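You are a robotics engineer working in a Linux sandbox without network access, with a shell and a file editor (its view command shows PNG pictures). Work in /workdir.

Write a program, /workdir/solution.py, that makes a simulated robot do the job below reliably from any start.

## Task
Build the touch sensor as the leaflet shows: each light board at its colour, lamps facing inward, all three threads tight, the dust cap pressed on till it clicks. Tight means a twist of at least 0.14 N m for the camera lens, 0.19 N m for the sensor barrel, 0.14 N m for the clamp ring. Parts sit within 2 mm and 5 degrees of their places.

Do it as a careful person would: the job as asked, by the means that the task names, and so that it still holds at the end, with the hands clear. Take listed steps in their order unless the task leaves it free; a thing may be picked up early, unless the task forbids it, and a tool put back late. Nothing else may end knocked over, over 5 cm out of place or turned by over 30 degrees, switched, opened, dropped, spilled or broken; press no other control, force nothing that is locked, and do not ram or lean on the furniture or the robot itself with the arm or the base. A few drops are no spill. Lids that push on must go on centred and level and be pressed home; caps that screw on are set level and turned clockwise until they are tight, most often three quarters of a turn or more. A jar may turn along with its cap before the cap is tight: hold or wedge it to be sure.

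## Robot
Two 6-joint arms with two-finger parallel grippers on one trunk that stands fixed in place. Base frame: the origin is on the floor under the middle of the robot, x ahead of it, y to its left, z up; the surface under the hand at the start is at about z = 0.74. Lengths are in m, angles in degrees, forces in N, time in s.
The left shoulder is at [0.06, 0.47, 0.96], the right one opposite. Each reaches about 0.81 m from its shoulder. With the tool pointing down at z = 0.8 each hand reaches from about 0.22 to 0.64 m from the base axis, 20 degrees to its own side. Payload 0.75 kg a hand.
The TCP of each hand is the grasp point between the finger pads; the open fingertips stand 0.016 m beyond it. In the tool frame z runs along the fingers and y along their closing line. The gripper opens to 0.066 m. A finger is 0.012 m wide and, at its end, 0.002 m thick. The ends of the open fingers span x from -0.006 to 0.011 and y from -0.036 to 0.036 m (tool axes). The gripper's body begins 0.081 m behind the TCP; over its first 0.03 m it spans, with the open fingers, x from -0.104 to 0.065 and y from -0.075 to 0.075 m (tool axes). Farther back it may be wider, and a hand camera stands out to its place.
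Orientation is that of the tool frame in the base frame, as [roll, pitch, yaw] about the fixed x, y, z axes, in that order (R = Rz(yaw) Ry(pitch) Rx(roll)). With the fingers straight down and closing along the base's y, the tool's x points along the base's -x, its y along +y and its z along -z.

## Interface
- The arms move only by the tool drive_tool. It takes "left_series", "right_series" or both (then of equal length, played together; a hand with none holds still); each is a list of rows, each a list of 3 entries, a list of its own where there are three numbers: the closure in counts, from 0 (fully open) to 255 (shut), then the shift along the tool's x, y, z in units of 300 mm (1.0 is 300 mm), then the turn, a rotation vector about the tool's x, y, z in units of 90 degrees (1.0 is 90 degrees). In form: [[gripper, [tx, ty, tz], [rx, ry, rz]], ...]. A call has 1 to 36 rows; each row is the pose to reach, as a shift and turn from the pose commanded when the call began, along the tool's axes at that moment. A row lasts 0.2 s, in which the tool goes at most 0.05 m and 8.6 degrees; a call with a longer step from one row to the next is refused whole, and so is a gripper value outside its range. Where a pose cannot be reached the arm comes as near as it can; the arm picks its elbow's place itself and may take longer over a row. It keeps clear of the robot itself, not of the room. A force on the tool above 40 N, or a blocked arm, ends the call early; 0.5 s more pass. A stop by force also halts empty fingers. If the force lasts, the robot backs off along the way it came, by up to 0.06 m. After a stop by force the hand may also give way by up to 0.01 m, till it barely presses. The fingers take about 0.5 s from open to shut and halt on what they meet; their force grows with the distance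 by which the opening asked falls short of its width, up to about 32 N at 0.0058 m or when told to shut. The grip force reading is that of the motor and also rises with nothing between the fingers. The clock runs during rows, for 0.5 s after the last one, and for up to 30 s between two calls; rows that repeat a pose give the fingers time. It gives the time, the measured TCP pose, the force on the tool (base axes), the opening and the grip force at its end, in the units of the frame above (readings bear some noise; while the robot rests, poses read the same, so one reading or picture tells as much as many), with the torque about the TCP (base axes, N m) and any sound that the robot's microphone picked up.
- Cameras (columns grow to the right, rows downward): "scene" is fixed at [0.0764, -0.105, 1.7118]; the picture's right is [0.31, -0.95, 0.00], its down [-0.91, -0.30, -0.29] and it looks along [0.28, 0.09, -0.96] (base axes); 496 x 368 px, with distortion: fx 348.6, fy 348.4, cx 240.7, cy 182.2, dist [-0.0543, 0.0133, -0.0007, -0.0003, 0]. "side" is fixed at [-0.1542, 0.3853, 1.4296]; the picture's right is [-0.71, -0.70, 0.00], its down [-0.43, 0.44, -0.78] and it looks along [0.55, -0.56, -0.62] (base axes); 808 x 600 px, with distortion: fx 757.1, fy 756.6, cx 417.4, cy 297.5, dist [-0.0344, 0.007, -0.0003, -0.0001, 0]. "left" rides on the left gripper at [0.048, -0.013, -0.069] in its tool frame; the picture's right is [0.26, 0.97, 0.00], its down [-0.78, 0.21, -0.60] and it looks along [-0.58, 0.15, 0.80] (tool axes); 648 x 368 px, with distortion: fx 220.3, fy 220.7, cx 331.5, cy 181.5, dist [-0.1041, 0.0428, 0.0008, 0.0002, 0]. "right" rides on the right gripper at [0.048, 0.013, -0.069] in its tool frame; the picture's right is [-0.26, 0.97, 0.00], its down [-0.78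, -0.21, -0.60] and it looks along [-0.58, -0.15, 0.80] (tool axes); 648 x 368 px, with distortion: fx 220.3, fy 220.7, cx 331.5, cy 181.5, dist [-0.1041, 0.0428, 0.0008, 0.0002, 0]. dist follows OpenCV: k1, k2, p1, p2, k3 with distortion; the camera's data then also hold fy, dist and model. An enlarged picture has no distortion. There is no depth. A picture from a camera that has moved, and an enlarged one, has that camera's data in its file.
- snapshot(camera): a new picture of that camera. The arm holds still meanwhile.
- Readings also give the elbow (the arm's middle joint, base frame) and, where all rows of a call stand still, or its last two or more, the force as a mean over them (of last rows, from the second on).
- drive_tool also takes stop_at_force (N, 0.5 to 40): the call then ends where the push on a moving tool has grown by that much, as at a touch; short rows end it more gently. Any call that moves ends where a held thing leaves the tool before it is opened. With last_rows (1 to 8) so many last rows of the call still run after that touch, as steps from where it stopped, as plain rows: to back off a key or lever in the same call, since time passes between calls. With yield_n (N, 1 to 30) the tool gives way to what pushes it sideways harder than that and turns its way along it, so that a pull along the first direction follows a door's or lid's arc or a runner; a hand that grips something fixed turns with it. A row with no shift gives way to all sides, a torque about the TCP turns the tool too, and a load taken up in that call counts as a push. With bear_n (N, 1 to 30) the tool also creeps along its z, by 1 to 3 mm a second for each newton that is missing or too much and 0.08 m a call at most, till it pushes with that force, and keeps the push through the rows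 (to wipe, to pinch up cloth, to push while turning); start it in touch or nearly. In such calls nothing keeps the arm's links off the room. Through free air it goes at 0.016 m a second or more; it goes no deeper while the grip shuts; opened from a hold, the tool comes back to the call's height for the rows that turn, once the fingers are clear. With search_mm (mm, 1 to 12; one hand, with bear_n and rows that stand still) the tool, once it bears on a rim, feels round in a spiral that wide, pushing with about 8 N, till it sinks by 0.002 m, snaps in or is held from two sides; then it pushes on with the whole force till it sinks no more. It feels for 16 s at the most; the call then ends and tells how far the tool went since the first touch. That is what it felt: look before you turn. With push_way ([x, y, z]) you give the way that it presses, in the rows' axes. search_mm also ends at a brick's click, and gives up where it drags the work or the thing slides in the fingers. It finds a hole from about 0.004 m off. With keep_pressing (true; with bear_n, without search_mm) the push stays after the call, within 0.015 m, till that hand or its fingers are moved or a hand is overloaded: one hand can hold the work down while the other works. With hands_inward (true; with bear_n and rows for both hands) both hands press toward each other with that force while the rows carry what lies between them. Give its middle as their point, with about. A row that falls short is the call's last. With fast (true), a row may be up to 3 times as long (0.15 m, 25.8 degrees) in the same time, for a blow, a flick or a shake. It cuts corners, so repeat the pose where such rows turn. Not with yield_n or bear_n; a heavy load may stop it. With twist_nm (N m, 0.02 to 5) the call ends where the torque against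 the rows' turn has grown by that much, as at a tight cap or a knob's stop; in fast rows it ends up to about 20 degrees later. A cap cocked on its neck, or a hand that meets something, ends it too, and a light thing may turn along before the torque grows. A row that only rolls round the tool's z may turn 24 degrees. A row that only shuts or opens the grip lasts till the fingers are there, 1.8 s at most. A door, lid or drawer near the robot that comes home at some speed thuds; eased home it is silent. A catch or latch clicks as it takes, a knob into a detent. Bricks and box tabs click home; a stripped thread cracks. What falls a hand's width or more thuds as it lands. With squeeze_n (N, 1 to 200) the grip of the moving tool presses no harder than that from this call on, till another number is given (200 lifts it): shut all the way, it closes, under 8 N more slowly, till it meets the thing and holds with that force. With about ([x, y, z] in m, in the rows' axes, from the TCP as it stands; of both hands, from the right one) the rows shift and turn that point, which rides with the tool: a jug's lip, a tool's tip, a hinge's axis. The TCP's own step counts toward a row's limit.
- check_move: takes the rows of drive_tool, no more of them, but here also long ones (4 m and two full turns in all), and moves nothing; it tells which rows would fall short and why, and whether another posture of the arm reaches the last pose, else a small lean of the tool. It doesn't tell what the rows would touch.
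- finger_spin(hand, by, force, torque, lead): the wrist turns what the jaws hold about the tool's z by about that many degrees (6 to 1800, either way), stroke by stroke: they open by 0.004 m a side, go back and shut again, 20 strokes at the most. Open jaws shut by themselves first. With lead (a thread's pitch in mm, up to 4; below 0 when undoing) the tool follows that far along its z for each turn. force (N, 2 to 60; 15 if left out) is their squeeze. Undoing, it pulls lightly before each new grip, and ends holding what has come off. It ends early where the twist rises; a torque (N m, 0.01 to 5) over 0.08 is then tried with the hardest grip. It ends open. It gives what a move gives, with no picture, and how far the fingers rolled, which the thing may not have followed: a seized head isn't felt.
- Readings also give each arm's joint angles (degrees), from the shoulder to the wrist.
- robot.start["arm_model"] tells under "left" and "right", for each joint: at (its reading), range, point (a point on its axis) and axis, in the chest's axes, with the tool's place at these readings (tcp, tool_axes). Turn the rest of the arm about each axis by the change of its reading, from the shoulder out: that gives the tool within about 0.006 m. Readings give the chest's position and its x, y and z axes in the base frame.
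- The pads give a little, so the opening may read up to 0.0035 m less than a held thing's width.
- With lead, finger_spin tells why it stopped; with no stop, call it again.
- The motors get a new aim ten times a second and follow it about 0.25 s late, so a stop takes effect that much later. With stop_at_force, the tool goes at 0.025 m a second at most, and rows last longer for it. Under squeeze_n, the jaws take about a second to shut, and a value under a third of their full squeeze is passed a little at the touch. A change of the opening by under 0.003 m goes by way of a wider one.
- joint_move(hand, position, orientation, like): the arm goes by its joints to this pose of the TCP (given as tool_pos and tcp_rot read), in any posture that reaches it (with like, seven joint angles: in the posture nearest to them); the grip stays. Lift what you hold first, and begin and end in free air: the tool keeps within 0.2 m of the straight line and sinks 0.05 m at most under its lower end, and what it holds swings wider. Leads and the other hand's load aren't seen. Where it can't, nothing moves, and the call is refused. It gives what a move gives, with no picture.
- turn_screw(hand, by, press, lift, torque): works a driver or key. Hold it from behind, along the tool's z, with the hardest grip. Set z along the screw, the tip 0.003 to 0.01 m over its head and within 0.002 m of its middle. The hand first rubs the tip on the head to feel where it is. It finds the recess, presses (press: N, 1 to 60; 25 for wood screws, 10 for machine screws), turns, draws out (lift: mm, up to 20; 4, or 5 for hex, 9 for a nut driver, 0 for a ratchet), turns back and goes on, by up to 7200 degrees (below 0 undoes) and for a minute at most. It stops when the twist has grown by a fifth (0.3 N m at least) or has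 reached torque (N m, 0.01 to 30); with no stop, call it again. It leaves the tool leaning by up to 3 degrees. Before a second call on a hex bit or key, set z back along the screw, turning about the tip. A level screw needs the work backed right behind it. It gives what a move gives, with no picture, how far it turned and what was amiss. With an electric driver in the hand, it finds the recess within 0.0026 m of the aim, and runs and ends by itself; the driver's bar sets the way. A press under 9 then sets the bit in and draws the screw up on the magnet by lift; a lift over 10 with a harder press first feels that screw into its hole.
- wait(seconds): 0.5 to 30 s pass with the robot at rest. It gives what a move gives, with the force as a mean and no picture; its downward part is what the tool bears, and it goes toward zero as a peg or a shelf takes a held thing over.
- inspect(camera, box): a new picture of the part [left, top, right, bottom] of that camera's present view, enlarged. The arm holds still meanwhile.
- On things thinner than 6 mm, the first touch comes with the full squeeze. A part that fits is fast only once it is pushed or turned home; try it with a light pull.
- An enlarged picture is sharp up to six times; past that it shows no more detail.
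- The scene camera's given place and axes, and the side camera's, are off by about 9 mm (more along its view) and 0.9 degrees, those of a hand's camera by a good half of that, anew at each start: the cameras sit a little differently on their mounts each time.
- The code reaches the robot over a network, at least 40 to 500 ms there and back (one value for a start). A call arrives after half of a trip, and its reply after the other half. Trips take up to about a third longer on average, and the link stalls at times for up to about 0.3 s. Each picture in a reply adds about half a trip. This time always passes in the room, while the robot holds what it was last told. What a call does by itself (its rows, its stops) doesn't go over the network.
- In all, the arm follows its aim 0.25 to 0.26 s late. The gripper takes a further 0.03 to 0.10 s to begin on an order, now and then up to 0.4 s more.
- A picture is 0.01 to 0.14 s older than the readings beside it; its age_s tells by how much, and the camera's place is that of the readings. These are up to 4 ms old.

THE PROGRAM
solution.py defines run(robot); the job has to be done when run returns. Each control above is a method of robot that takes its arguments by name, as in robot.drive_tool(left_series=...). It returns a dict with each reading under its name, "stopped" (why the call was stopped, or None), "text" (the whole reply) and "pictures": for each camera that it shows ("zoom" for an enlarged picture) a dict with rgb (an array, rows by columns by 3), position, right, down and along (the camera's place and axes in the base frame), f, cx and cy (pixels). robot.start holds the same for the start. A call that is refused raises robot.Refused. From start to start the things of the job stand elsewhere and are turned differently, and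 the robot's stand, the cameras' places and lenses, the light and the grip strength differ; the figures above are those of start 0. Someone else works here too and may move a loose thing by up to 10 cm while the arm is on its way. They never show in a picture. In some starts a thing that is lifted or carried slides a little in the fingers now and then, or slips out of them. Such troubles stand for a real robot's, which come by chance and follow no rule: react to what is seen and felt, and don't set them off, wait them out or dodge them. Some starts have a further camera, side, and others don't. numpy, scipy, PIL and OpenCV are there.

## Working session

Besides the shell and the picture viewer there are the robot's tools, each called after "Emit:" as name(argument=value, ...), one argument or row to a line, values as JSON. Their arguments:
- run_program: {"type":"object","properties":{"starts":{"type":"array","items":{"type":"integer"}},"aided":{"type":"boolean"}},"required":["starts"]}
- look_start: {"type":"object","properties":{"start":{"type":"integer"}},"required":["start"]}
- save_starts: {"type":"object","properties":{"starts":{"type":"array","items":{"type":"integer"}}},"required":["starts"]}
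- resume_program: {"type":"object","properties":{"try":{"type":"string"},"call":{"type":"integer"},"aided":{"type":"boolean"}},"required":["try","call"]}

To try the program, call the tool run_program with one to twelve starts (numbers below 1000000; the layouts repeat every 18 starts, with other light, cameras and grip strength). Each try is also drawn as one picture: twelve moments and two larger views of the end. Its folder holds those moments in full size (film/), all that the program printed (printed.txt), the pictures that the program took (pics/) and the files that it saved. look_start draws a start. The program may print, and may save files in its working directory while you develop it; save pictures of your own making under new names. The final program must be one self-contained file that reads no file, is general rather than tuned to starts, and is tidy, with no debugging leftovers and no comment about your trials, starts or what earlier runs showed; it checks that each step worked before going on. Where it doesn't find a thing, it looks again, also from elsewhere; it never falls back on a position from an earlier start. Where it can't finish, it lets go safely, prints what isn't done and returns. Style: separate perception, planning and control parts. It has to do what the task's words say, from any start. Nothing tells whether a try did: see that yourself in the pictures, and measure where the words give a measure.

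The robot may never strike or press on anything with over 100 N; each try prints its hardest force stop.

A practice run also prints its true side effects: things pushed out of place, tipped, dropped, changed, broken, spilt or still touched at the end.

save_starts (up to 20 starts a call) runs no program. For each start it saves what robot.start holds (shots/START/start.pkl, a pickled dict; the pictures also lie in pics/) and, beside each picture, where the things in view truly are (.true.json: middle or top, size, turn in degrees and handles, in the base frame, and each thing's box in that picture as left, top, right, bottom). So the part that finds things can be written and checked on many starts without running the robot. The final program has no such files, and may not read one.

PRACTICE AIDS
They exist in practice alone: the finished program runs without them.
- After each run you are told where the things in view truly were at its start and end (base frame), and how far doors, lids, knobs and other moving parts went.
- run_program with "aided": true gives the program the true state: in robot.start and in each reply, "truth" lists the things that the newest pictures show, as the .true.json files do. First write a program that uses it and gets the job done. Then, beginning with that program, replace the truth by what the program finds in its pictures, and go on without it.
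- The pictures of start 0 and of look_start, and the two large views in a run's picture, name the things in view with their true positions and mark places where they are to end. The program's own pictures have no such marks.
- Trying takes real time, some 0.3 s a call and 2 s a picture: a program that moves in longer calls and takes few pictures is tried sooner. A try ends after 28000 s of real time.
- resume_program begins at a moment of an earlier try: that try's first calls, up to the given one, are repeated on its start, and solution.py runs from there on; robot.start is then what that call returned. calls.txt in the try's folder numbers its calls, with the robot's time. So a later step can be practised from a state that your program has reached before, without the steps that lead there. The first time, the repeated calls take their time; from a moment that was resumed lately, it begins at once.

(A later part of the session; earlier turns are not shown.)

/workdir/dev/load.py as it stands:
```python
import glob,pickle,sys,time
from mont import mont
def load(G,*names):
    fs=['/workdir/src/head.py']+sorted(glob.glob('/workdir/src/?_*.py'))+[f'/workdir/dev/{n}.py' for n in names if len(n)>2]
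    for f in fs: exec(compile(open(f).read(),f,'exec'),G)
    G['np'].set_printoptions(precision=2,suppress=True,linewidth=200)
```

Emit:
run_program(
  starts=[36,37,40,42,44,45,46,47,50,39,43,48],
  aided=true,
)

```text
start 36: the program ran to its end; ended at 1506 s after 780 calls; force stops 0; side effects: none; picture: runs/050_start36/film.png
truly, at the start (base frame, m): camera module middle [0.388, 0.206, 0.751], turned 84.0 degrees; diffuser ring middle [0.431, -0.028, 0.746], turned 125.0 degrees; red light board middle [0.392, 0.052, 0.76], turned -90.0 degrees; green light board middle [0.392, 0.148, 0.76], turned -90.0 degrees; blue light board middle [0.392, 0.1, 0.76], turned -90.0 degrees; clear window middle [0.569, -0.029, 0.746], turned 2.0 degrees; gel dome middle [0.313, -0.251, 0.749], turned 27.0 degrees; camera lens middle [0.381, -0.262, 0.746], turned -161.0 degrees; sensor barrel middle [0.461, 0.134, 0.761], turned 140.0 degrees; clamp ring middle [0.415, -0.098, 0.749], turned -83.0 degrees; dust cap middle [0.462, -0.182, 0.749], turned 97.0 degrees; orange lead middle [0.396, 0.35, 0.743]; tennis ball middle [0.573, 0.205, 0.777], turned -90.0 degrees; orange plug middle [0.494, 0.308, 0.746], turned -90.0 degrees; orange plug middle [0.494, 0.392, 0.746], turned -90.0 degrees
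truly, at the end (base frame, m): camera module middle [0.498, -0.05, 0.769], turned 89.0 degrees; diffuser ring middle [0.499, -0.049, 0.782], turned 160.0 degrees; red light board middle [0.515, -0.05, 0.772], turned -90.0 degrees; green light board middle [0.49, -0.035, 0.773], turned 29.0 degrees; blue light board middle [0.49, -0.064, 0.772], turned 150.0 degrees; clear window middle [0.497, -0.05, 0.798], turned 52.0 degrees; gel dome middle [0.498, -0.05, 0.814], turned -117.0 degrees; camera lens middle [0.498, -0.05, 0.782], turned 83.0 degrees; sensor barrel middle [0.498, -0.05, 0.777], turned -172.0 degrees; clamp ring middle [0.498, -0.05, 0.801], turned 26.0 degrees; dust cap middle [0.498, -0.05, 0.819], turned -16.0 degrees; green lead middle [0.396, 0.493, 0.743]; green plug middle [0.495, 0.535, 0.747], turned -90.0 degrees; green plug middle [0.495, 0.451, 0.747], turned -90.0 degrees; orange lead middle [0.396, 0.35, 0.743]; white cloth tray middle [0.558, -0.475, 0.757], turned -90.0 degrees
Trying again: the red light board is not on its seat.
Trying again: the green light board is not on its seat.
Trying again: the sensor barrel is not where it was.
The touch sensor is built.
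VERDICT all seated
real 2144 s, cpu 99 s, sim 1506 s, 780 calls

start 37: the program ran to its end; ended at 1443 s after 711 calls; force stops 1, the hardest at 40 N; side effects: none; picture: runs/050_start37/film.png
truly, at the start (base frame, m): camera module middle [0.559, -0.191, 0.751], turned 113.0 degrees; diffuser ring middle [0.38, 0.115, 0.746], turned -96.0 degrees; red light board middle [0.342, 0.002, 0.76], turned -90.0 degrees; green light board middle [0.342, 0.098, 0.76], turned -90.0 degrees; blue light board middle [0.342, 0.05, 0.76], turned -90.0 degrees; clear window middle [0.365, -0.06, 0.746], turned 83.0 degrees; gel dome middle [0.499, -0.298, 0.749], turned -117.0 degrees; camera lens middle [0.342, -0.34, 0.746], turned 59.0 degrees; sensor barrel middle [0.458, -0.012, 0.761], turned 161.0 degrees; clamp ring middle [0.367, -0.19, 0.749], turned -82.0 degrees; dust cap middle [0.519, -0.118, 0.749], turned 176.0 degrees; tennis ball middle [0.523, 0.155, 0.777], turned -90.0 degrees; orange plug middle [0.444, 0.258, 0.746], turned -90.0 degrees; orange lead middle [0.346, 0.3, 0.743]; sensor leaflet middle [0.707, -0.079, 0.873], turned -87.0 degrees; orange plug middle [0.444, 0.342, 0.746], turned -90.0 degrees
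truly, at the end (base frame, m): camera module middle [0.448, -0.1, 0.769], turned -180.0 degrees; diffuser ring middle [0.449, -0.101, 0.782], turned 8.0 degrees; red light board middle [0.465, -0.1, 0.773], turned -90.0 degrees; green light board middle [0.44, -0.085, 0.773], turned 30.0 degrees; blue light board middle [0.44, -0.115, 0.773], turned 150.0 degrees; clear window middle [0.448, -0.1, 0.798], turned -60.0 degrees; gel dome middle [0.448, -0.1, 0.814], turned 100.0 degrees; camera lens middle [0.448, -0.1, 0.782], turned -58.0 degrees; sensor barrel middle [0.448, -0.1, 0.777], turned 118.0 degrees; clamp ring middle [0.448, -0.1, 0.801], turned 97.0 degrees; dust cap middle [0.448, -0.1, 0.819], turned -113.0 degrees; white plug middle [0.444, 0.545, 0.746], turned -90.0 degrees; green lead middle [0.346, 0.443, 0.743]; green plug middle [0.445, 0.485, 0.747], turned -90.0 degrees; white cloth tray middle [0.508, -0.525, 0.757], turned -90.0 degrees; green plug middle [0.445, 0.401, 0.747], turned -90.0 degrees
The touch sensor is built.
VERDICT all seated
real 2025 s, cpu 104 s, sim 1442 s, 711 calls

start 40: the program ran to its end; ended at 1835 s after 942 calls; force stops 0; side effects: none; picture: runs/050_start40/film.png
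truly, at the start (base frame, m): camera module middle [0.615, 0.112, 0.751], turned 30.0 degrees; diffuser ring middle [0.522, 0.096, 0.746], turned -144.0 degrees; red light board middle [0.442, 0.102, 0.76], turned -90.0 degrees; green light board middle [0.442, 0.198, 0.76], turned -90.0 degrees; blue light board middle [0.442, 0.15, 0.76], turned -90.0 degrees; clear window middle [0.399, -0.222, 0.746], turned 9.0 degrees; gel dome middle [0.583, -0.205, 0.749], turned -76.0 degrees; camera lens middle [0.549, 0.206, 0.746], turned -63.0 degrees; sensor barrel middle [0.372, 0.163, 0.761], turned -130.0 degrees; clamp ring middle [0.523, -0.089, 0.749], turned -50.0 degrees; dust cap middle [0.474, -0.2, 0.749], turned -40.0 degrees; orange lead middle [0.446, 0.4, 0.743]; tennis ball middle [0.623, 0.255, 0.777], turned -90.0 degrees; orange plug middle [0.544, 0.358, 0.746], turned -90.0 degrees
truly, at the end (base frame, m): camera module middle [0.548, 0.0, 0.769], turned 90.0 degrees; diffuser ring middle [0.548, 0.001, 0.782], turned -117.0 degrees; red light board middle [0.565, 0.0, 0.773], turned -90.0 degrees; green light board middle [0.539, 0.015, 0.772], turned 30.0 degrees; blue light board middle [0.539, -0.014, 0.772], turned 150.0 degrees; clear window middle [0.548, 0.0, 0.798], turned 160.0 degrees; gel dome middle [0.549, 0.0, 0.814], turned 5.0 degrees; camera lens middle [0.548, 0.0, 0.782], turned -128.0 degrees; sensor barrel middle [0.548, 0.0, 0.777], turned 10.0 degrees; clamp ring middle [0.548, 0.0, 0.801], turned -86.0 degrees; dust cap middle [0.548, 0.0, 0.819], turned 67.0 degrees; green lead middle [0.446, 0.543, 0.743]; green plug middle [0.545, 0.585, 0.747], turned -90.0 degrees; orange lead middle [0.446, 0.4, 0.743]; white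 plug middle [0.544, 0.645, 0.746], turned -90.0 degrees; green plug middle [0.545, 0.501, 0.747], turned -90.0 degrees
Trying again: the blue light board is not in the fingers.
Trying again: the red light board has swung too far in the fingers.
Trying again: the red light board has swung too far in the fingers.
The touch sensor is built.
VERDICT all seated
real 2478 s, cpu 86 s, sim 1834 s, 942 calls

start 42: the program ran to its end; ended at 1432 s after 810 calls; force stops 0; side effects: none; picture: runs/050_start42/film.png
truly, at the start (base frame, m): camera module middle [0.528, 0.352, 0.751], turned 167.0 degrees; diffuser ring middle [0.488, 0.285, 0.746], turned 74.0 degrees; red light board middle [0.442, 0.152, 0.76], turned -90.0 degrees; green light board middle [0.442, 0.248, 0.76], turned -90.0 degrees; blue light board middle [0.442, 0.2, 0.76], turned -90.0 degrees; clear window middle [0.396, -0.051, 0.746], turned 4.0 degrees; gel dome middle [0.488, -0.143, 0.749], turned -51.0 degrees; camera lens middle [0.398, 0.119, 0.746], turned 137.0 degrees; sensor barrel middle [0.537, 0.183, 0.761], turned -7.0 degrees; clamp ring middle [0.604, -0.033, 0.749], turned -21.0 degrees; dust cap middle [0.624, -0.13, 0.749], turned 126.0 degrees; orange plug middle [0.544, 0.408, 0.746], turned -90.0 degrees; orange lead middle [0.446, 0.45, 0.743]; tennis ball middle [0.623, 0.305, 0.777], turned -90.0 degrees; orange plug middle [0.544, 0.492, 0.746], turned -90.0 degrees; green plug middle [0.545, 0.551, 0.747], turned -90.0 degrees
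truly, at the end (base frame, m): camera module middle [0.548, 0.05, 0.769], turned -90.0 degrees; diffuser ring middle [0.549, 0.051, 0.782], turned 177.0 degrees; red light board middle [0.565, 0.05, 0.772], turned -90.0 degrees; green light board middle [0.54, 0.065, 0.772], turned 30.0 degrees; blue light board middle [0.54, 0.035, 0.773], turned 150.0 degrees; clear window middle [0.548, 0.05, 0.798], turned 30.0 degrees; gel dome middle [0.548, 0.05, 0.814], turned -111.0 degrees; camera lens middle [0.548, 0.05, 0.782], turned -93.0 degrees; sensor barrel middle [0.548, 0.05, 0.777], turned 56.0 degrees; clamp ring middle [0.548, 0.05, 0.801], turned -22.0 degrees; dust cap middle [0.548, 0.05, 0.819], turned 130.0 degrees; green lead middle [0.446, 0.593, 0.743]; orange lead middle [0.446, 0.45, 0.743]; green plug middle [0.545, 0.635, 0.747], turned -90.0 degrees; green plug middle [0.545, 0.551, 0.747], turned -90.0 degrees; white plug middle [0.544, 0.695, 0.746], turned -90.0 degrees
The touch sensor is built.
VERDICT all seated
real 2080 s, cpu 78 s, sim 1432 s, 810 calls

start 44: the program ran to its end; ended at 1905 s after 883 calls; force stops 0; side effects: none; picture: runs/050_start44/film.png
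truly, at the start (base frame, m): camera module middle [0.35, -0.057, 0.751], turned 165.0 degrees; diffuser ring middle [0.586, -0.026, 0.746], turned 165.0 degrees; red light board middle [0.392, 0.102, 0.76], turned -90.0 degrees; green light board middle [0.392, 0.198, 0.76], turned -90.0 degrees; blue light board middle [0.392, 0.15, 0.76], turned -90.0 degrees; clear window middle [0.383, 0.044, 0.746], turned -87.0 degrees; gel dome middle [0.369, -0.238, 0.749], turned 180.0 degrees; camera lens middle [0.474, -0.229, 0.746], turned -177.0 degrees; sensor barrel middle [0.406, -0.152, 0.761], turned -76.0 degrees; clamp ring middle [0.55, 0.099, 0.749], turned -60.0 degrees; dust cap middle [0.521, -0.161, 0.749], turned 170.0 degrees; white cloth tray middle [0.558, -0.425, 0.757], turned -90.0 degrees
truly, at the end (base frame, m): camera module middle [0.498, 0.0, 0.769], turned 91.0 degrees; diffuser ring middle [0.497, 0.0, 0.782], turned 150.0 degrees; red light board middle [0.515, 0.0, 0.772], turned -91.0 degrees; green light board middle [0.49, 0.015, 0.773], turned 29.0 degrees; blue light board middle [0.489, -0.015, 0.772], turned 149.0 degrees; clear window middle [0.498, 0.0, 0.798], turned -61.0 degrees; gel dome middle [0.498, 0.0, 0.814], turned -7.0 degrees; camera lens middle [0.498, 0.0, 0.782], turned -26.0 degrees; sensor barrel middle [0.498, 0.0, 0.777], turned 66.0 degrees; clamp ring middle [0.498, 0.0, 0.801], turned -89.0 degrees; dust cap middle [0.498, 0.0, 0.819], turned -116.0 degrees; green lead middle [0.396, 0.543, 0.743]; green plug middle [0.495, 0.585, 0.747], turned -90.0 degrees; white plug middle [0.494, 0.645, 0.746], turned -90.0 degrees; green plug middle [0.495, 0.501, 0.747], turned -90.0 degrees; orange lead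 middle [0.396, 0.4, 0.743]
Trying again: the fingers are held up on their way down.
Trying again: the diffuser ring is not seen upright.
Trying again: the gel dome is not on its seat.
Trying again: the gel dome is not on its seat.
Trying again: the gel dome is not on its seat.
The touch sensor is built.
VERDICT all seated
real 2543 s, cpu 96 s, sim 1905 s, 883 calls

start 45: the program ran to its end; ended at 1494 s after 763 calls; force stops 0; side effects: none; picture: runs/050_start45/film.png
truly, at the start (base frame, m): camera module middle [0.402, 0.3, 0.751], turned 57.0 degrees; diffuser ring middle [0.503, -0.064, 0.746], turned 69.0 degrees; red light board middle [0.342, 0.202, 0.76], turned -90.0 degrees; green light board middle [0.342, 0.298, 0.76], turned -90.0 degrees; blue light board middle [0.342, 0.25, 0.76], turned -90.0 degrees; clear window middle [0.359, -0.002, 0.746], turned -160.0 degrees; gel dome middle [0.352, -0.09, 0.749], turned 13.0 degrees; camera lens middle [0.378, 0.101, 0.746], turned 98.0 degrees; sensor barrel middle [0.315, 0.113, 0.761], turned 177.0 degrees; clamp ring middle [0.484, 0.2, 0.749], turned 76.0 degrees; dust cap middle [0.435, -0.092, 0.749], turned -132.0 degrees; tennis ball middle [0.523, 0.355, 0.777], turned -90.0 degrees; orange plug middle [0.444, 0.458, 0.746], turned -90.0 degrees; orange lead middle [0.346, 0.5, 0.743]; orange plug middle [0.444, 0.542, 0.746], turned -90.0 degrees; green plug middle [0.445, 0.601, 0.747], turned -90.0 degrees
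truly, at the end (base frame, m): camera module middle [0.448, 0.1, 0.769], turned 180.0 degrees; diffuser ring middle [0.449, 0.101, 0.782], turned -1.0 degrees; red light board middle [0.465, 0.1, 0.772], turned -90.0 degrees; green light board middle [0.439, 0.114, 0.772], turned 30.0 degrees; blue light board middle [0.44, 0.085, 0.772], turned 150.0 degrees; clear window middle [0.448, 0.1, 0.798], turned -139.0 degrees; gel dome middle [0.447, 0.1, 0.814], turned -156.0 degrees; camera lens middle [0.448, 0.1, 0.782], turned -83.0 degrees; sensor barrel middle [0.448, 0.1, 0.777], turned -69.0 degrees; clamp ring middle [0.448, 0.1, 0.801], turned 158.0 degrees; dust cap middle [0.448, 0.1, 0.819], turned -35.0 degrees; green lead middle [0.346, 0.643, 0.743]; orange lead middle [0.346, 0.5, 0.743]; green plug middle [0.445, 0.601, 0.747], turned -90.0 degrees; orange plug middle [0.444, 0.542, 0.746], turned -90.0 degrees; green plug middle [0.445, 0.685, 0.747], turned -90.0 degrees
Trying again: the gel dome is not on its seat.
Trying again: the gel dome is not on its seat.
Trying again: the gel dome is not on its seat.
The touch sensor is built.
VERDICT all seated
real 2095 s, cpu 110 s, sim 1494 s, 763 calls

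start 46: the program ran to its end; ended at 1622 s after 818 calls; force stops 0; side effects: none; picture: runs/050_start46/film.png
truly, at the start (base frame, m): camera module middle [0.569, 0.166, 0.751], turned -42.0 degrees; diffuser ring middle [0.558, 0.213, 0.746], turned 165.0 degrees; red light board middle [0.442, 0.152, 0.76], turned -90.0 degrees; green light board middle [0.442, 0.248, 0.76], turned -90.0 degrees; blue light board middle [0.442, 0.2, 0.76], turned -90.0 degrees; clear window middle [0.389, 0.218, 0.746], turned 24.0 degrees; gel dome middle [0.5, -0.119, 0.749], turned 177.0 degrees; camera lens middle [0.653, 0.165, 0.746], turned -101.0 degrees; sensor barrel middle [0.453, 0.338, 0.761], turned -147.0 degrees; clamp ring middle [0.449, 0.03, 0.749], turned -171.0 degrees; dust cap middle [0.649, -0.126, 0.749], turned -92.0 degrees; orange lead middle [0.446, 0.45, 0.743]; orange plug middle [0.544, 0.408, 0.746], turned -90.0 degrees; tennis ball middle [0.623, 0.305, 0.777], turned -90.0 degrees; orange plug middle [0.544, 0.492, 0.746], turned -90.0 degrees; green plug middle [0.545, 0.551, 0.747], turned -90.0 degrees
truly, at the end (base frame, m): camera module middle [0.548, 0.05, 0.769], turned 0.0 degrees; diffuser ring middle [0.549, 0.049, 0.782], turned 86.0 degrees; red light board middle [0.565, 0.05, 0.772], turned -90.0 degrees; green light board middle [0.54, 0.065, 0.772], turned 30.0 degrees; blue light board middle [0.54, 0.036, 0.773], turned 150.0 degrees; clear window middle [0.548, 0.05, 0.798], turned 163.0 degrees; gel dome middle [0.548, 0.05, 0.814], turned -127.0 degrees; camera lens middle [0.548, 0.05, 0.782], turned -120.0 degrees; sensor barrel middle [0.548, 0.05, 0.777], turned 50.0 degrees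; clamp ring middle [0.548, 0.05, 0.801], turned 153.0 degrees; dust cap middle [0.548, 0.05, 0.819], turned -87.0 degrees; green lead middle [0.446, 0.593, 0.743]; orange lead middle [0.446, 0.45, 0.743]; green plug middle [0.545, 0.635, 0.747], turned -90.0 degrees; green plug middle [0.545, 0.551, 0.747], turned -90.0 degrees; white plug middle [0.544, 0.695, 0.746], turned -90.0 degrees
Trying again: the red light board has swung too far in the fingers.
The touch sensor is built.
VERDICT all seated
real 2252 s, cpu 82 s, sim 1622 s, 818 calls

start 47: the program ran to its end; ended at 1502 s after 701 calls; force stops 0; side effects: none; picture: runs/050_start47/film.png
truly, at the start (base frame, m): camera module middle [0.38, 0.271, 0.751], turned -83.0 degrees; diffuser ring middle [0.377, 0.157, 0.746], turned 157.0 degrees; red light board middle [0.342, 0.152, 0.76], turned -90.0 degrees; green light board middle [0.342, 0.248, 0.76], turned -90.0 degrees; blue light board middle [0.342, 0.2, 0.76], turned -90.0 degrees; clear window middle [0.278, -0.124, 0.746], turned 85.0 degrees; gel dome middle [0.368, -0.135, 0.749], turned 93.0 degrees; camera lens middle [0.564, 0.031, 0.746], turned -127.0 degrees; sensor barrel middle [0.418, 0.337, 0.761], turned 59.0 degrees; clamp ring middle [0.421, -0.055, 0.749], turned 165.0 degrees; dust cap middle [0.469, -0.167, 0.749], turned 20.0 degrees; tennis ball middle [0.523, 0.305, 0.777], turned -90.0 degrees; orange plug middle [0.444, 0.408, 0.746], turned -90.0 degrees; orange lead middle [0.346, 0.45, 0.743]; orange plug middle [0.444, 0.492, 0.746], turned -90.0 degrees
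truly, at the end (base frame, m): camera module middle [0.448, 0.05, 0.769], turned 0.0 degrees; diffuser ring middle [0.449, 0.049, 0.782], turned -47.0 degrees; red light board middle [0.465, 0.05, 0.773], turned -90.0 degrees; green light board middle [0.44, 0.065, 0.772], turned 30.0 degrees; blue light board middle [0.439, 0.036, 0.772], turned 150.0 degrees; clear window middle [0.447, 0.05, 0.798], turned 136.0 degrees; gel dome middle [0.448, 0.05, 0.814], turned -8.0 degrees; camera lens middle [0.448, 0.05, 0.782], turned -147.0 degrees; sensor barrel middle [0.448, 0.05, 0.777], turned -101.0 degrees; clamp ring middle [0.448, 0.05, 0.801], turned 132.0 degrees; dust cap middle [0.448, 0.05, 0.819], turned -40.0 degrees; green lead middle [0.346, 0.593, 0.743]; green plug middle [0.445, 0.635, 0.747], turned -90.0 degrees; green plug middle [0.445, 0.551, 0.747], turned -90.0 degrees; orange lead middle [0.346, 0.45, 0.743]; white plug middle [0.443, 0.695, 0.746], turned -90.0 degrees
Trying again: the gel dome is not on its seat.
The touch sensor is built.
VERDICT all seated
real 2063 s, cpu 97 s, sim 1501 s, 701 calls

start 50: the program ran to its end; ended at 1445 s after 773 calls; force stops 0; side effects: none; picture: runs/050_start50/film.png
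truly, at the start (base frame, m): camera module middle [0.355, -0.107, 0.751], turned -12.0 degrees; diffuser ring middle [0.55, 0.249, 0.746], turned 172.0 degrees; red light board middle [0.392, 0.202, 0.76], turned -90.0 degrees; green light board middle [0.392, 0.298, 0.76], turned -90.0 degrees; blue light board middle [0.392, 0.25, 0.76], turned -90.0 degrees; clear window middle [0.476, 0.283, 0.746], turned -157.0 degrees; gel dome middle [0.505, -0.14, 0.749], turned 92.0 degrees; camera lens middle [0.463, 0.211, 0.746], turned 133.0 degrees; sensor barrel middle [0.562, 0.177, 0.761], turned -6.0 degrees; clamp ring middle [0.523, -0.061, 0.749], turned -59.0 degrees; dust cap middle [0.568, 0.084, 0.749], turned -65.0 degrees; white cloth tray middle [0.558, -0.325, 0.757], turned -90.0 degrees; tennis ball middle [0.573, 0.355, 0.777], turned -90.0 degrees
truly, at the end (base frame, m): camera module middle [0.498, 0.101, 0.769], turned -1.0 degrees; diffuser ring middle [0.498, 0.101, 0.782], turned 134.0 degrees; red light board middle [0.515, 0.1, 0.772], turned -90.0 degrees; green light board middle [0.49, 0.115, 0.772], turned 30.0 degrees; blue light board middle [0.489, 0.086, 0.772], turned 150.0 degrees; clear window middle [0.498, 0.1, 0.798], turned 44.0 degrees; gel dome middle [0.498, 0.1, 0.814], turned -116.0 degrees; camera lens middle [0.498, 0.101, 0.782], turned -10.0 degrees; sensor barrel middle [0.498, 0.1, 0.777], turned -13.0 degrees; clamp ring middle [0.498, 0.1, 0.801], turned -5.0 degrees; dust cap middle [0.498, 0.1, 0.819], turned -75.0 degrees; green lead middle [0.396, 0.643, 0.743]; orange lead middle [0.396, 0.5, 0.743]; green plug middle [0.495, 0.601, 0.747], turned -90.0 degrees; orange plug middle [0.494, 0.542,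 0.746], turned -90.0 degrees; green plug middle [0.495, 0.685, 0.747], turned -90.0 degrees
Trying again: the camera module is not where it was.
Trying again: the fingers are held up on their way down.
Trying again: the gel dome is not on its seat.
The touch sensor is built.
VERDICT all seated
real 2052 s, cpu 97 s, sim 1445 s, 773 calls

start 39: the program ran to its end; ended at 1460 s after 742 calls; force stops 0; side effects: none; picture: runs/050_start39/film.png
truly, at the start (base frame, m): camera module middle [0.312, 0.018, 0.751], turned -84.0 degrees; diffuser ring middle [0.509, -0.05, 0.746], turned -82.0 degrees; red light board middle [0.342, 0.102, 0.76], turned -90.0 degrees; green light board middle [0.342, 0.198, 0.76], turned -90.0 degrees; blue light board middle [0.342, 0.15, 0.76], turned -90.0 degrees; clear window middle [0.437, -0.136, 0.746], turned -98.0 degrees; gel dome middle [0.522, -0.202, 0.749], turned -61.0 degrees; camera lens middle [0.283, -0.085, 0.746], turned 77.0 degrees; sensor barrel middle [0.456, 0.158, 0.761], turned 99.0 degrees; clamp ring middle [0.304, -0.229, 0.749], turned 3.0 degrees; dust cap middle [0.445, -0.211, 0.749], turned -176.0 degrees; tennis ball middle [0.523, 0.255, 0.777], turned -90.0 degrees; orange plug middle [0.444, 0.358, 0.746], turned -90.0 degrees; orange lead middle [0.346, 0.4, 0.743]; orange plug middle [0.444, 0.442, 0.746], turned -90.0 degrees; sensor leaflet middle [0.709, 0.031, 0.873], turned -90.0 degrees
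truly, at the end (base frame, m): camera module middle [0.448, 0.0, 0.769], turned 180.0 degrees; diffuser ring middle [0.449, 0.0, 0.782], turned -67.0 degrees; red light board middle [0.465, 0.0, 0.772], turned -90.0 degrees; green light board middle [0.44, 0.015, 0.772], turned 30.0 degrees; blue light board middle [0.44, -0.015, 0.772], turned 150.0 degrees; clear window middle [0.448, 0.0, 0.798], turned 19.0 degrees; gel dome middle [0.449, 0.0, 0.814], turned 45.0 degrees; camera lens middle [0.448, 0.0, 0.782], turned -37.0 degrees; sensor barrel middle [0.448, 0.0, 0.777], turned -149.0 degrees; clamp ring middle [0.448, 0.0, 0.801], turned 154.0 degrees; dust cap middle [0.448, 0.0, 0.819], turned -5.0 degrees; green lead middle [0.346, 0.543, 0.743]; green plug middle [0.445, 0.585, 0.747], turned -90.0 degrees; white plug middle [0.444, 0.645, 0.746], turned -90.0 degrees; green plug middle [0.445, 0.501, 0.747], turned -90.0 degrees; orange lead middle [0.346, 0.4, 0.743]
Trying again: the camera lens is not where it was.
The touch sensor is built.
VERDICT all seated
real 2059 s, cpu 95 s, sim 1460 s, 742 calls

start 43: the program ran to its end; ended at 1445 s after 770 calls; force stops 0; side effects: none; picture: runs/050_start43/film.png
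truly, at the start (base frame, m): camera module middle [0.289, -0.011, 0.751], turned -9.0 degrees; diffuser ring middle [0.392, 0.147, 0.746], turned -115.0 degrees; red light board middle [0.342, 0.102, 0.76], turned -90.0 degrees; green light board middle [0.342, 0.198, 0.76], turned -90.0 degrees; blue light board middle [0.342, 0.15, 0.76], turned -90.0 degrees; clear window middle [0.509, 0.093, 0.746], turned 137.0 degrees; gel dome middle [0.377, -0.028, 0.749], turned 64.0 degrees; camera lens middle [0.3, -0.075, 0.746], turned -100.0 degrees; sensor barrel middle [0.285, -0.186, 0.761], turned 75.0 degrees; clamp ring middle [0.445, -0.159, 0.749], turned 75.0 degrees; dust cap middle [0.531, -0.051, 0.749], turned 79.0 degrees; white cloth tray middle [0.508, -0.425, 0.757], turned -90.0 degrees; tennis ball middle [0.523, 0.255, 0.777], turned -90.0 degrees; sensor leaflet middle [0.696, 0.092, 0.873], turned -82.0 degrees; orange lead middle [0.346, 0.4, 0.743]; orange plug middle [0.444, 0.358, 0.746], turned -90.0 degrees
truly, at the end (base frame, m): camera module middle [0.448, 0.0, 0.769], turned -90.0 degrees; diffuser ring middle [0.449, -0.001, 0.782], turned 90.0 degrees; red light board middle [0.465, 0.0, 0.772], turned -90.0 degrees; green light board middle [0.44, 0.015, 0.772], turned 29.0 degrees; blue light board middle [0.44, -0.015, 0.773], turned 150.0 degrees; clear window middle [0.448, 0.001, 0.798], turned 170.0 degrees; gel dome middle [0.448, 0.001, 0.814], turned 41.0 degrees; camera lens middle [0.448, 0.0, 0.782], turned -74.0 degrees; sensor barrel middle [0.448, 0.0, 0.777], turned -123.0 degrees; clamp ring middle [0.448, 0.0, 0.801], turned -150.0 degrees; dust cap middle [0.448, 0.0, 0.819], turned 83.0 degrees; green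 lead middle [0.346, 0.543, 0.743]; green plug middle [0.445, 0.585, 0.747], turned -90.0 degrees; white plug middle [0.444, 0.645, 0.746], turned -90.0 degrees; green plug middle [0.445, 0.501, 0.747], turned -90.0 degrees; orange lead middle [0.346, 0.4, 0.743]
Trying again: the clear window has swung too far in the fingers.
The touch sensor is built.
VERDICT all seated
real 2065 s, cpu 93 s, sim 1444 s, 770 calls

start 48: the program ran to its end; ended at 1575 s after 814 calls; force stops 0; side effects: none; picture: runs/050_start48/film.png
truly, at the start (base frame, m): camera module middle [0.34, -0.23, 0.751], turned -179.0 degrees; diffuser ring middle [0.326, 0.006, 0.746], turned 76.0 degrees; red light board middle [0.342, 0.102, 0.76], turned -90.0 degrees; green light board middle [0.342, 0.198, 0.76], turned -90.0 degrees; blue light board middle [0.342, 0.15, 0.76], turned -90.0 degrees; clear window middle [0.397, -0.186, 0.746], turned -31.0 degrees; gel dome middle [0.289, -0.168, 0.749], turned 80.0 degrees; camera lens middle [0.541, -0.126, 0.746], turned -13.0 degrees; sensor barrel middle [0.482, 0.147, 0.761], turned 87.0 degrees; clamp ring middle [0.389, -0.079, 0.749], turned 92.0 degrees; dust cap middle [0.482, -0.226, 0.749], turned 153.0 degrees; tennis ball middle [0.523, 0.255, 0.777], turned -90.0 degrees; orange plug middle [0.444, 0.358, 0.746], turned -90.0 degrees; white cloth tray middle [0.508, -0.425, 0.757], turned -90.0 degrees; orange lead middle [0.346, 0.4, 0.743]; sensor leaflet middle [0.684, -0.013, 0.873], turned -87.0 degrees
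truly, at the end (base frame, m): camera module middle [0.448, 0.0, 0.769], turned 0.0 degrees; diffuser ring middle [0.449, 0.0, 0.782], turned 111.0 degrees; red light board middle [0.465, 0.0, 0.773], turned -90.0 degrees; green light board middle [0.44, 0.015, 0.773], turned 30.0 degrees; blue light board middle [0.44, -0.015, 0.773], turned 151.0 degrees; clear window middle [0.447, 0.0, 0.798], turned -161.0 degrees; gel dome middle [0.448, 0.0, 0.814], turned -140.0 degrees; camera lens middle [0.448, 0.0, 0.782], turned 40.0 degrees; sensor barrel middle [0.448, 0.0, 0.777], turned -2.0 degrees; clamp ring middle [0.448, 0.0, 0.801], turned -167.0 degrees; dust cap middle [0.448, 0.0, 0.819], turned -58.0 degrees; green lead middle [0.346, 0.543, 0.743]; green plug middle [0.445, 0.585, 0.747], turned -90.0 degrees; white plug middle [0.443, 0.645, 0.746], turned -90.0 degrees; green plug middle [0.445, 0.501, 0.747], turned -90.0 degrees; orange lead middle [0.346, 0.4, 0.743]
Trying again: the clear window has swung too far in the fingers.
Trying again: the gel dome is not on its seat.
The touch sensor is built.
VERDICT all seated
real 2199 s, cpu 96 s, sim 1575 s, 814 calls
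```

```bash
cd /workdir; for s in 44 45 47 50 48; do echo "== $s"; awk '/KEEP place the gel dome/,/KEEP place the clamp/' runs/050_start$s/out.txt | grep -E "PLACE|INSPECT|Trying|entered|gripped" | cut -c1-170; done; echo; grep -B6 -A8 STOPPED runs/050_start37/out.txt | cut -c1-220
```

```text
== 44
PLACE gel dome r30 c0.5 t 1213
  gripped 34.7 19.0
   entered#585 [2.  1.5 0.8][ 0.4 -0.4 -0.1]
  INSPECT gel dome [-1.8 -1.9  0.8][ 0.1 -0.1  0. ] TRUTH [500.   1.] z [64. 83.] yaw -26.0 tilt 0
  INSPECT gel dome [-0.1 -1.4  2.4][ 1.3  0.7 -0. ] TRUTH [500.   1.] z [64. 83.] yaw -26.0 tilt 0
Trying again: the gel dome is not on its seat.
PLACE gel dome l30 c0.6 t 1283
  gripped 34.3 18.9
   entered#618 [-2.6  1.7  0.5][ 0.1 -0.1  0.2]
  INSPECT gel dome [ 3.1 -0.4  1.1][-0.   0.1 -0. ] TRUTH [496.   1.] z [64. 83.] yaw -35.0 tilt 0
  INSPECT gel dome [ 2.6 -0.5  0.7][ 0.2  0.4 -0. ] TRUTH [496.   1.] z [64. 83.] yaw -35.0 tilt 0
Trying again: the gel dome is not on its seat.
PLACE gel dome r30 c0.6 t 1350
  gripped 34.6 17.4
   entered#650 [2.6 1.  0.3][ 0.2 -0.3  0.2]
  INSPECT gel dome [-1.6 -1.7  0.8][0.1 0.  0. ] TRUTH [500.   1.] z [64. 83.] yaw -35.0 tilt 0
  INSPECT gel dome [-0.5 -0.8  1.9][ 0.8 -0.  -0. ] TRUTH [500.   1.] z [64. 83.] yaw -35.0 tilt 0
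Trying again: the gel dome is not on its seat.
PLACE gel dome l30 c0.9 t 1415
  gripped 34.4 17.7
   entered#681 [-0.3 -0.3  0.3][-0.3 -0.3 -0.2]
  INSPECT gel dome [0.5 0.8 0.7][-0.1  0.1  0. ] TRUTH [498.  -1.] z [64. 83.] yaw -7.0 tilt 0
== 45
PLACE gel dome l25 c0.7 t 902
  gripped 34.4 19.2
   entered#479 [ 1.1 -2.   0.6][-0.1 -0.   0.2]
  INSPECT gel dome [-1.8  0.9  0.9][-0.2 -0.  -0. ] TRUTH [449.  98.] z [64. 83.] yaw -8.0 tilt 0
  INSPECT gel dome [-2.2  0.8  1. ][ 0. -0.  0.] TRUTH [449.  98.] z [64. 83.] yaw -8.0 tilt 0
Trying again: the gel dome is not on its seat.
PLACE gel dome l0 c0.0 t 948
  gripped 34.4 18.9
   entered#512 [ 2.3 -1.8  1.1][ 5.5  5.6 -0. ]
   entered#532 [ 2.  -2.7  1.8][-0.6 -0.3  0.1]
  INSPECT gel dome [-1.4  2.5  1.3][-0.   0.3  0. ] TRUTH [447.  97.] z [64. 83.] yaw -4.0 tilt 0
  INSPECT gel dome [-1.5  2.3  0.9][-0.3  0.1  0. ] TRUTH [447.  97.] z [64. 83.] yaw -4.0 tilt 0
Trying again: the gel dome is not on its seat.
PLACE gel dome l5 c0.0 t 1040
  gripped 34.4 19.5
   entered#560 [ 3.1 -1.7  0.5][-0.1 -0.7  0.1]
  INSPECT gel dome [-0.4 -3.7  0.9][-0.2 -0.   0. ] TRUTH [451.  98.] z [64. 83.] yaw -85.0 tilt 0
  INSPECT gel dome [-0.2 -3.2  0.7][ 0.  -0.3  0. ] TRUTH [451.  98.] z [64. 83.] yaw -85.0 tilt 0
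Trying again: the gel dome is not on its seat.
PLACE gel dome l0 c0.0 t 1085
  gripped 34.4 19.2
   entered#594 [-1.1 -0.2  0.9][ 0.1  0.6 -0.2]
  INSPECT gel dome [-1.1 -0.6  1.4][ 0.1  0.2 -0. ] TRUTH [447. 100.] z [64. 83.] yaw -156.0 tilt 0
== 47
PLACE gel dome r35 c0.8 t 975
  gripped 34.5 18.1
   entered#491 [0.9 2.3 0.5][ 0.1  0.  -0.2]
  INSPECT gel dome [-2.1 -1.   0.3][ 0.2 -0.2  0. ] TRUTH [449.  52.] z [64. 83.] yaw 0.0 tilt 0
  INSPECT gel dome [-0.8 -1.4  1.4][ 0.4 -0.4  0. ] TRUTH [449.  52.] z [64. 83.] yaw 0.0 tilt 0
  INSPECT gel dome [-2.  -1.1  0.6][ 0.1  0.  -0. ] TRUTH [449.  52.] z [64. 83.] yaw 0.0 tilt 0
Trying again: the gel dome is not on its seat.
PLACE gel dome l10 c0.1 t 1056
  gripped 34.5 19.1
   entered#523 [-0.2 -0.4  0.6][-0.  -0.4 -0.1]
  INSPECT gel dome [0.5 1.6 1.2][-0.2  0.1  0. ] TRUTH [449.  48.] z [64. 83.] yaw -9.0 tilt 0
== 50
PLACE gel dome r50 c3.5 t 967
Trying again: the fingers are held up on their way down.
PLACE gel dome r50 c3.5 t 1000
  gripped 34.3 17.5
   entered#566 [-0.5  2.   0.7][ 0.9 -0.5  0.4]
  INSPECT gel dome [-2.3 -0.2  0.9][-0.1 -0.2  0. ] TRUTH [497. 102.] z [64. 83.] yaw -166.0 tilt 0
  INSPECT gel dome [-2.  -0.6  0.6][-0.1 -0.2 -0. ] TRUTH [497. 102.] z [64. 83.] yaw -166.0 tilt 0
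Trying again: the gel dome is not on its seat.
PLACE gel dome l15 c0.2 t 1062
  gripped 34.6 19.2
   entered#599 [ 1.1 -1.9  0.7][-0.4 -0.3 -0.2]
  INSPECT gel dome [ 1.  -1.   0.7][ 0.1  0.3 -0. ] TRUTH [499.  99.] z [64. 83.] yaw -116.0 tilt 0
== 48
PLACE gel dome r20 c0.3 t 1098
  gripped 34.3 19.0
   entered#589 [-3.3 -1.4  0.7][-0.4  0.8 -0. ]
  INSPECT gel dome [-2.1  3.1  0.6][-0.2 -0.  -0. ] TRUTH [445.  -1.] z [64. 83.] yaw -139.0 tilt 0
  INSPECT gel dome [-2.3  3.1  0.6][-0.2 -0.2 -0. ] TRUTH [445.  -1.] z [64. 83.] yaw -139.0 tilt 0
Trying again: the gel dome is not on its seat.
PLACE gel dome r20 c0.3 t 1152
  gripped 34.3 18.5
   entered#616 [0.4 0.1 0.4][ 0.1 -0.  -0.1]
  INSPECT gel dome [ 0.3 -0.4  0.8][0. 0. 0.] TRUTH [449.   0.] z [64. 83.] yaw -140.0 tilt 0

  travel#568 right [-0.8  1.3  0.2][0.1 0.1 0.1] [  44.4   41.5   64.2   -0.8   73.7 -156.3]
   see#570 base 0.72 110 [ 0.   0.3 -0.3][ 0.1 -0.1 -0. ]
   see#571 clamp ring held 0.88 150 [-0.5  0.  -0.1][ 0.2 -0.2  0. ]
   sunk#572 to 77.9 [-0.1  0.6 79.6][-0.  -0.1  0. ]
   sunk#573 to 62.7 [ 0.6  0.9 64.1][-0.1 -0.1 -0. ]
   lined up#576 [0.1 0.4 4.7][ 0.1 -0.1  0.2]
   STOPPED stopped in row 2 (right hand): the force on the tool passed its limit at 40 N (the readings are from after the stop); the commanded pose is now the measured one
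   inside#579 [1.3 0.9 0.3][ 0.3 -0.5  0.3]
   see#580 clamp ring held 0.87 135 [-1.7  0.1 -1.6][-0.6 -3.8 -0. ]
   entered#580 [0.  0.3 1.9][-1.7  2.8  0.4]
   see#586 base 0.75 110 [-0.3  0.2 -0.2][0.4 0.5 0.1]
   see#587 clamp ring 0.84 131 [0.1 0.1 0.3][-0.1 -0.1  0. ]
  INSPECT clamp ring [ 0.  -0.1  0.3][-0.1  0.2  0. ] TRUTH [ 448. -100.] z [55. 73.] yaw 68.0 tilt 0
KEEP tighten the clamp ring call 587
SCREW clamp ring right lean -0 sweep 335 t 1152
```

```bash
cd /workdir && for s in 44 45 48; do echo "== $s"; awk '/KEEP place the gel dome/,/KEEP place the clamp/' runs/050_start$s/out.txt | grep -E "held|lined|inside|entered|sunk" | head -14| cut -c1-170; done; cat /tmp/c.py; cat /tmp/l.py
```

```text
== 44
   see#578 gel dome held 0.72 90 [0.4 0.  0. ][-0.   0.1  0. ]
   sunk#579 to 71.5 [ 2.3 -1.3 72.4][ 0.  -0.2 -0.5]
   lined up#581 [-0.   0.4  2.5][-0.   0.  -0.1]
   inside#584 [2.  1.4 0.7][ 0.4 -0.4 -0.1]
   see#585 gel dome held 0.73 90 [ 0.  0. -0.][ 0.  0. -0.]
   entered#585 [2.  1.5 0.8][ 0.4 -0.4 -0.1]
   see#612 gel dome held 0.63 78 [-0.2  0.2  2.3][-0.2  0.9  0.2]
   sunk#613 to 71.5 [-1.1  0.3 69.3][-0.1  0.2 -0.1]
   lined up#616 [-0.4  0.1  2.1][0.3 0.  0.1]
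   inside#617 [-2.7  1.9  0.7][0.3 0.4 0.1]
   see#618 gel dome held 0.60 78 [-0.1  0.   0.2][-0.1 -0.5  0.1]
   entered#618 [-2.6  1.7  0.5][ 0.1 -0.1  0.2]
   see#641 gel dome held 0.72 84 [ 0.6 -0.   0.4][-0.  -0.1  0. ]
   sunk#642 to 71.5 [ 0.7 -0.4 71.3][ 0.2 -0.2 -0.1]
== 45
   see#473 gel dome held 0.66 80 [-0.2 -0.2  0.2][ 0.1  0.1 -0.1]
   sunk#474 to 71.5 [ 0.7  0.6 72.8][-0.2 -0.3 -0. ]
   lined up#475 [-0.5 -0.4  4.4][0.2 0.2 0.3]
   inside#478 [ 1.2 -2.   0.8][-0.  -0.1  0.1]
   see#479 gel dome held 0.67 80 [ 0. -0. -0.][ 0.1  0.  -0. ]
   entered#479 [ 1.1 -2.   0.6][-0.1 -0.   0.2]
   see#506 gel dome held 0.76 67 [ 0.3 -0.2  0.3][-0.1 -0.3 -0. ]
   sunk#507 to 71.5 [-0.7 -0.2 72.1][0. 0. 0.]
   lined up#508 [-0.6 -0.3  2.9][0.1 0.1 0. ]
   inside#511 [ 2.6 -1.6  0.7][-0.5 -0.5  0.1]
   see#512 gel dome held 0.56 74 [-0.2 -0.1 -0.4][-2.  -8.1 -0.3]
   entered#512 [ 2.3 -1.8  1.1][ 5.5  5.6 -0. ]
   see#514 gel dome held 0.50 73 [-0.1  0.   0. ][-0.2 -0.2 -0. ]
   sunk#515 to 71.5 [ 0.6 -0.5 71.2][-0.2 -0.2  0.1]
== 48
   see#584 gel dome held 0.70 76 [0.1 0.  0.1][-0.1 -0.1  0. ]
   sunk#585 to 71.5 [ 0.8  0.1 72.3][-0.1 -0.1  0.1]
   lined up#586 [-0.3  0.3  4.6][0.1 0.1 0. ]
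   inside#588 [-3.4 -1.4  0.7][-0.5  0.8  0. ]
   see#589 gel dome held 0.69 77 [0. 0. 0.][-0.1 -0.1  0. ]
   entered#589 [-3.3 -1.4  0.7][-0.4  0.8 -0. ]
   see#613 gel dome held 0.71 76 [-0.1 -0.   0.5][-0.   0.4  0. ]
   sunk#614 to 71.5 [-0.  -0.4 70.8][-0.   0.  -0.1]
   lined up#614 [-0.  -0.4  3.8][-0.   0.  -0.1]
   inside#615 [ 0.4 -0.2  0.3][ 0.1 -0.  -0.1]
   see#616 gel dome held 0.77 76 [-0. -0.  0.][ 0. -0. -0.]
   entered#616 [0.4 0.1 0.4][ 0.1 -0.  -0.1]
import pickle,sys,numpy as np
r,side,a,b=sys.argv[1],sys.argv[2],int(sys.argv[3]),int(sys.argv[4])
L=pickle.load(open(f'/workdir/runs/{r}/log.pkl','rb'))
for e in L:
    if e['tag']=='call' and a<=e['n']<=b and e['name']!='inspect':
        R=e['r']; s=e['args'].get(side+'_series',[[None]])
        print(e['n'],len(s),s[-1][0],'t%.1f'%R['t'],(np.array(R[side+'_tool_pos'])*1000).round(1),R[side+'_wrist_force'],'w',R[side+'_grip_width'],R[side+'_gripper_force'],[l[:90] for l in R['text'].split('\n') if 'heard' in l or 'stopped' in l] or '')
import sys; sys.path.insert(0,'/workdir/dev')
from load import *
load(globals(),'replay')
r,side,a,b=sys.argv[1],sys.argv[2],int(sys.argv[3]),int(sys.argv[4])
s0,E=replay(f'/workdir/runs/{r}/log.pkl'); K=Chain(s0,side); P=Play(K); prev=None
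for e in E:
    if e['tag']=='call' and e['name'] in('drive_tool','joint_move'):
        q=K.measured(e['r'])
        if a<=e['n']<=b:
            o=K.solve(e['aim'][side],q); print(e['n'],'q',(q/DEG).round(1),'dq',((q-prev)/DEG).round(1),'lag',((q-o)/DEG).round(2),'band2',(P.edges(q)[:,1]/DEG).round(2))
        prev=q
```

```bash
cd /workdir && python3 /tmp/l.py 050_start48 right 585 588;python3 /tmp/c.py 050_start48 right 585 592; python3 /tmp/l.py 050_start44 left 613 617; python3 /tmp/c.py 050_start44 left 613 617; python3 /tmp/l.py 050_start44 right 579 584; python3 /tmp/l.py 050_start45 left 474 478;  python3 /tmp/l.py 050_start45 left 507 511
```

```text
585 q [50.1 46.2 63.9  1.4 49.1  2. ] dq [ 0.1  0.4 -0.3 -0.4 -0.1  0.2] lag [-0.16  0.48 -0.27  0.05  0.38 -0.36] band2 [0.27 3.03]
586 q [50.1 46.1 64.1  1.7 48.9  2. ] dq [ 0.  -0.1  0.2  0.3 -0.2 -0. ] lag [-0.16  2.67 -0.04  0.    0.19 -0.41] band2 [0.27 3.03]
587 q [50.2 46.2 64.5  1.8 48.8  2. ] dq [ 0.1  0.   0.4  0.1 -0.1  0. ] lag [-0.08  0.6   0.33  0.11  0.13 -0.4 ] band2 [0.27 3.02]
588 q [50.2 46.6 64.3  1.9 49.1  2. ] dq [-0.   0.5 -0.1  0.1  0.3  0. ] lag [ 0.01  0.43  0.39  0.16  0.83 -0.25] band2 [0.27 3.03]
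585 5 255 t1133.4 [448.9   1.1 835.5] [4.2, 5.0, 6.0] w 0.0343 18.9 
586 4 255 t1134.9 [447.9   1.3 834.9] [17.0, 19.2, -3.3] w 0.0343 18.5 
587 2 255 t1136.0 [4.459e+02 7.000e-01 8.322e+02] [-9.5, -10.3, 0.6] w 0.0343 18.8 
588 4 255 t1137.5 [ 4.449e+02 -2.000e-01  8.278e+02] [-15.7, -19.0, 3.0] w 0.0343 18.3 
590 2 255 t1139.1 [ 4.449e+02 -1.000e-01  8.280e+02] [7.2, 10.0, -0.3] w 0.0343 18.3 
591 1 78 t1140.2 [4.447e+02 2.000e-01 8.281e+02] [3.4, 5.1, -1.4] w 0.0456 0.0 
592 12 78 t1143.3 [ 4.443e+02 -7.000e-01  8.567e+02] [-0.9, -2.7, -8.8] w 0.0456 0.1 
613 q [47.6 45.4 68.6 -3.9 34.1 14.6] dq [-0.1 -0.6  2.1  0.4 -2.5  0.2] lag [ 0.06  0.51  0.5   0.36 -0.12 -0.36] band2 [0.26 2.98]
614 q [47.5 45.5 68.6 -3.9 34.1 14.5] dq [-0.   0.1  0.   0.   0.  -0.1] lag [-0.09  0.36  1.18  0.53 -0.38 -0.5 ] band2 [0.26 2.98]
615 q [47.6 45.8 68.1 -4.3 34.6 14.8] dq [ 0.   0.3 -0.5 -0.4  0.5  0.3] lag [-0.21  0.59  0.68  0.16  0.09 -0.25] band2 [0.26 2.99]
616 q [47.7 45.7 68.  -4.6 34.7 15.2] dq [ 0.1 -0.1 -0.1 -0.3  0.1  0.4] lag [-0.09  2.98 -0.19 -0.37  0.64  0.12] band2 [0.26 2.99]
617 q [47.7 45.6 69.  -4.4 34.  15.2] dq [-0.  -0.   0.9  0.2 -0.6  0. ] lag [-0.11  0.55  0.73 -0.16 -0.01  0.14] band2 [0.25 2.98]
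613 6 255 t1324.5 [494.1   6.3 836.7] [5.1, -5.1, 4.7] w 0.0343 19.8 
614 4 255 t1326.2 [494.    6.9 835.3] [-14.5, 15.6, 1.4] w 0.0343 19.8 
615 5 255 t1328.1 [495.    6.9 834.9] [-14.2, 16.9, 2.0] w 0.0343 19.2 
616 5 255 t1330.0 [494.6   5.8 836.4] [13.7, -14.1, -5.4] w 0.0343 19.7 
617 2 255 t1331.5 [492.4   7.7 831.9] [8.0, -8.9, 3.9] w 0.0343 19.2 
579 q [47.  47.3 64.2 -3.7 37.9  9.1] dq [-0.2  0.4  0.  -0.5 -0.5  0.7] lag [ 0.05  0.54 -0.37 -0.42  0.43  0.41] band2 [0.27 3.03]
580 q [47.2 47.4 64.5 -3.  38.1  8.3] dq [ 0.2  0.1  0.3  0.7  0.2 -0.8] lag [-0.12  1.49 -0.08  0.1   0.19  0.06] band2 [0.27 3.03]
581 q [47.2 47.6 64.1 -3.4 37.8  8.7] dq [-0.   0.2 -0.4 -0.4 -0.3  0.4] lag [ 0.2   0.62  0.43  0.04  0.61 -0.1 ] band2 [0.27 3.03]
582 q [47.1 48.1 64.  -3.4 37.3  8.7] dq [-0.1  0.5 -0.1 -0.  -0.5 -0. ] lag [ 0.15  0.7  -0.    0.08  0.87 -0.17] band2 [0.27 3.04]
583 q [47.1 48.1 64.  -3.4 37.   8.7] dq [-0.   0.  -0.   0.  -0.3 -0. ] lag [ 0.12  0.75 -0.38  0.13  0.85 -0.25] band2 [0.27 3.04]
584 q [47.1 48.2 64.3 -3.5 36.5  8.8] dq [-0.   0.   0.3 -0.1 -0.5  0.1] lag [ 0.08  0.92 -0.75  0.1   0.89 -0.21] band2 [0.27 3.04]
474 q [ 38.2  33.7  89.2  23.8  39.9 -64.5] dq [-0.2 -0.1  0.5  0.7 -0.6 -0.8] lag [ 0.11  0.16  0.04 -0.06  0.11  0.08] band2 [0.18 2.67]
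475 q [ 38.4  34.   88.8  23.3  40.4 -63.5] dq [ 0.2  0.3 -0.4 -0.5  0.5  1. ] lag [-0.06  0.54  0.5  -0.14  0.06  0.47] band2 [0.18 2.67]
476 q [ 38.4  34.7  88.7  23.5  39.9 -63.8] dq [-0.   0.7 -0.1  0.2 -0.5 -0.3] lag [-0.01  0.44  0.22 -0.47  0.47  0.86] band2 [0.18 2.68]
477 q [ 38.4  34.7  88.7  23.7  39.7 -64. ] dq [ 0.   0.  -0.   0.2 -0.2 -0.2] lag [ 0.04  0.31  0.05 -0.46  0.55  0.85] band2 [0.18 2.68]
478 q [ 38.4  34.9  88.7  23.9  39.3 -64.4] dq [ 0.   0.2  0.   0.2 -0.4 -0.4] lag [ 0.09  0.42 -0.21 -0.43  0.47  0.8 ] band2 [0.18 2.68]
507 q [ 44.5  43.6  67.3  -2.   68.  159. ] dq [ 0.2 -0.1  0.9  0.  -0.9  0.1] lag [-0.11  0.37 -0.19  0.12  0.45 -0.02] band2 [0.26 2.98]
508 q [ 44.5  43.9  67.2  -2.   67.9 159. ] dq [ 0.   0.3 -0.1 -0.  -0.1  0. ] lag [0.18 0.62 0.43 0.12 0.34 0.43] band2 [0.26 2.99]
509 q [ 44.4  44.2  67.   -2.   67.3 158.9] dq [-0.1  0.3 -0.2  0.  -0.5 -0.1] lag [ 0.14  0.43 -0.05  0.16  0.55  0.36] band2 [0.26 2.99]
510 q [ 44.4  44.4  67.3  -2.   66.6 158.9] dq [-0.   0.2  0.3 -0.  -0.7 -0. ] lag [ 0.11  0.56 -0.52  0.18  0.62  0.32] band2 [0.26 2.99]
511 q [ 44.4  44.4  67.4  -2.   66.4 158.9] dq [-0.   0.   0.1 -0.  -0.2  0. ] lag [ 0.07  0.85 -1.16  0.14  0.91  0.28] band2 [0.26 2.99]
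```

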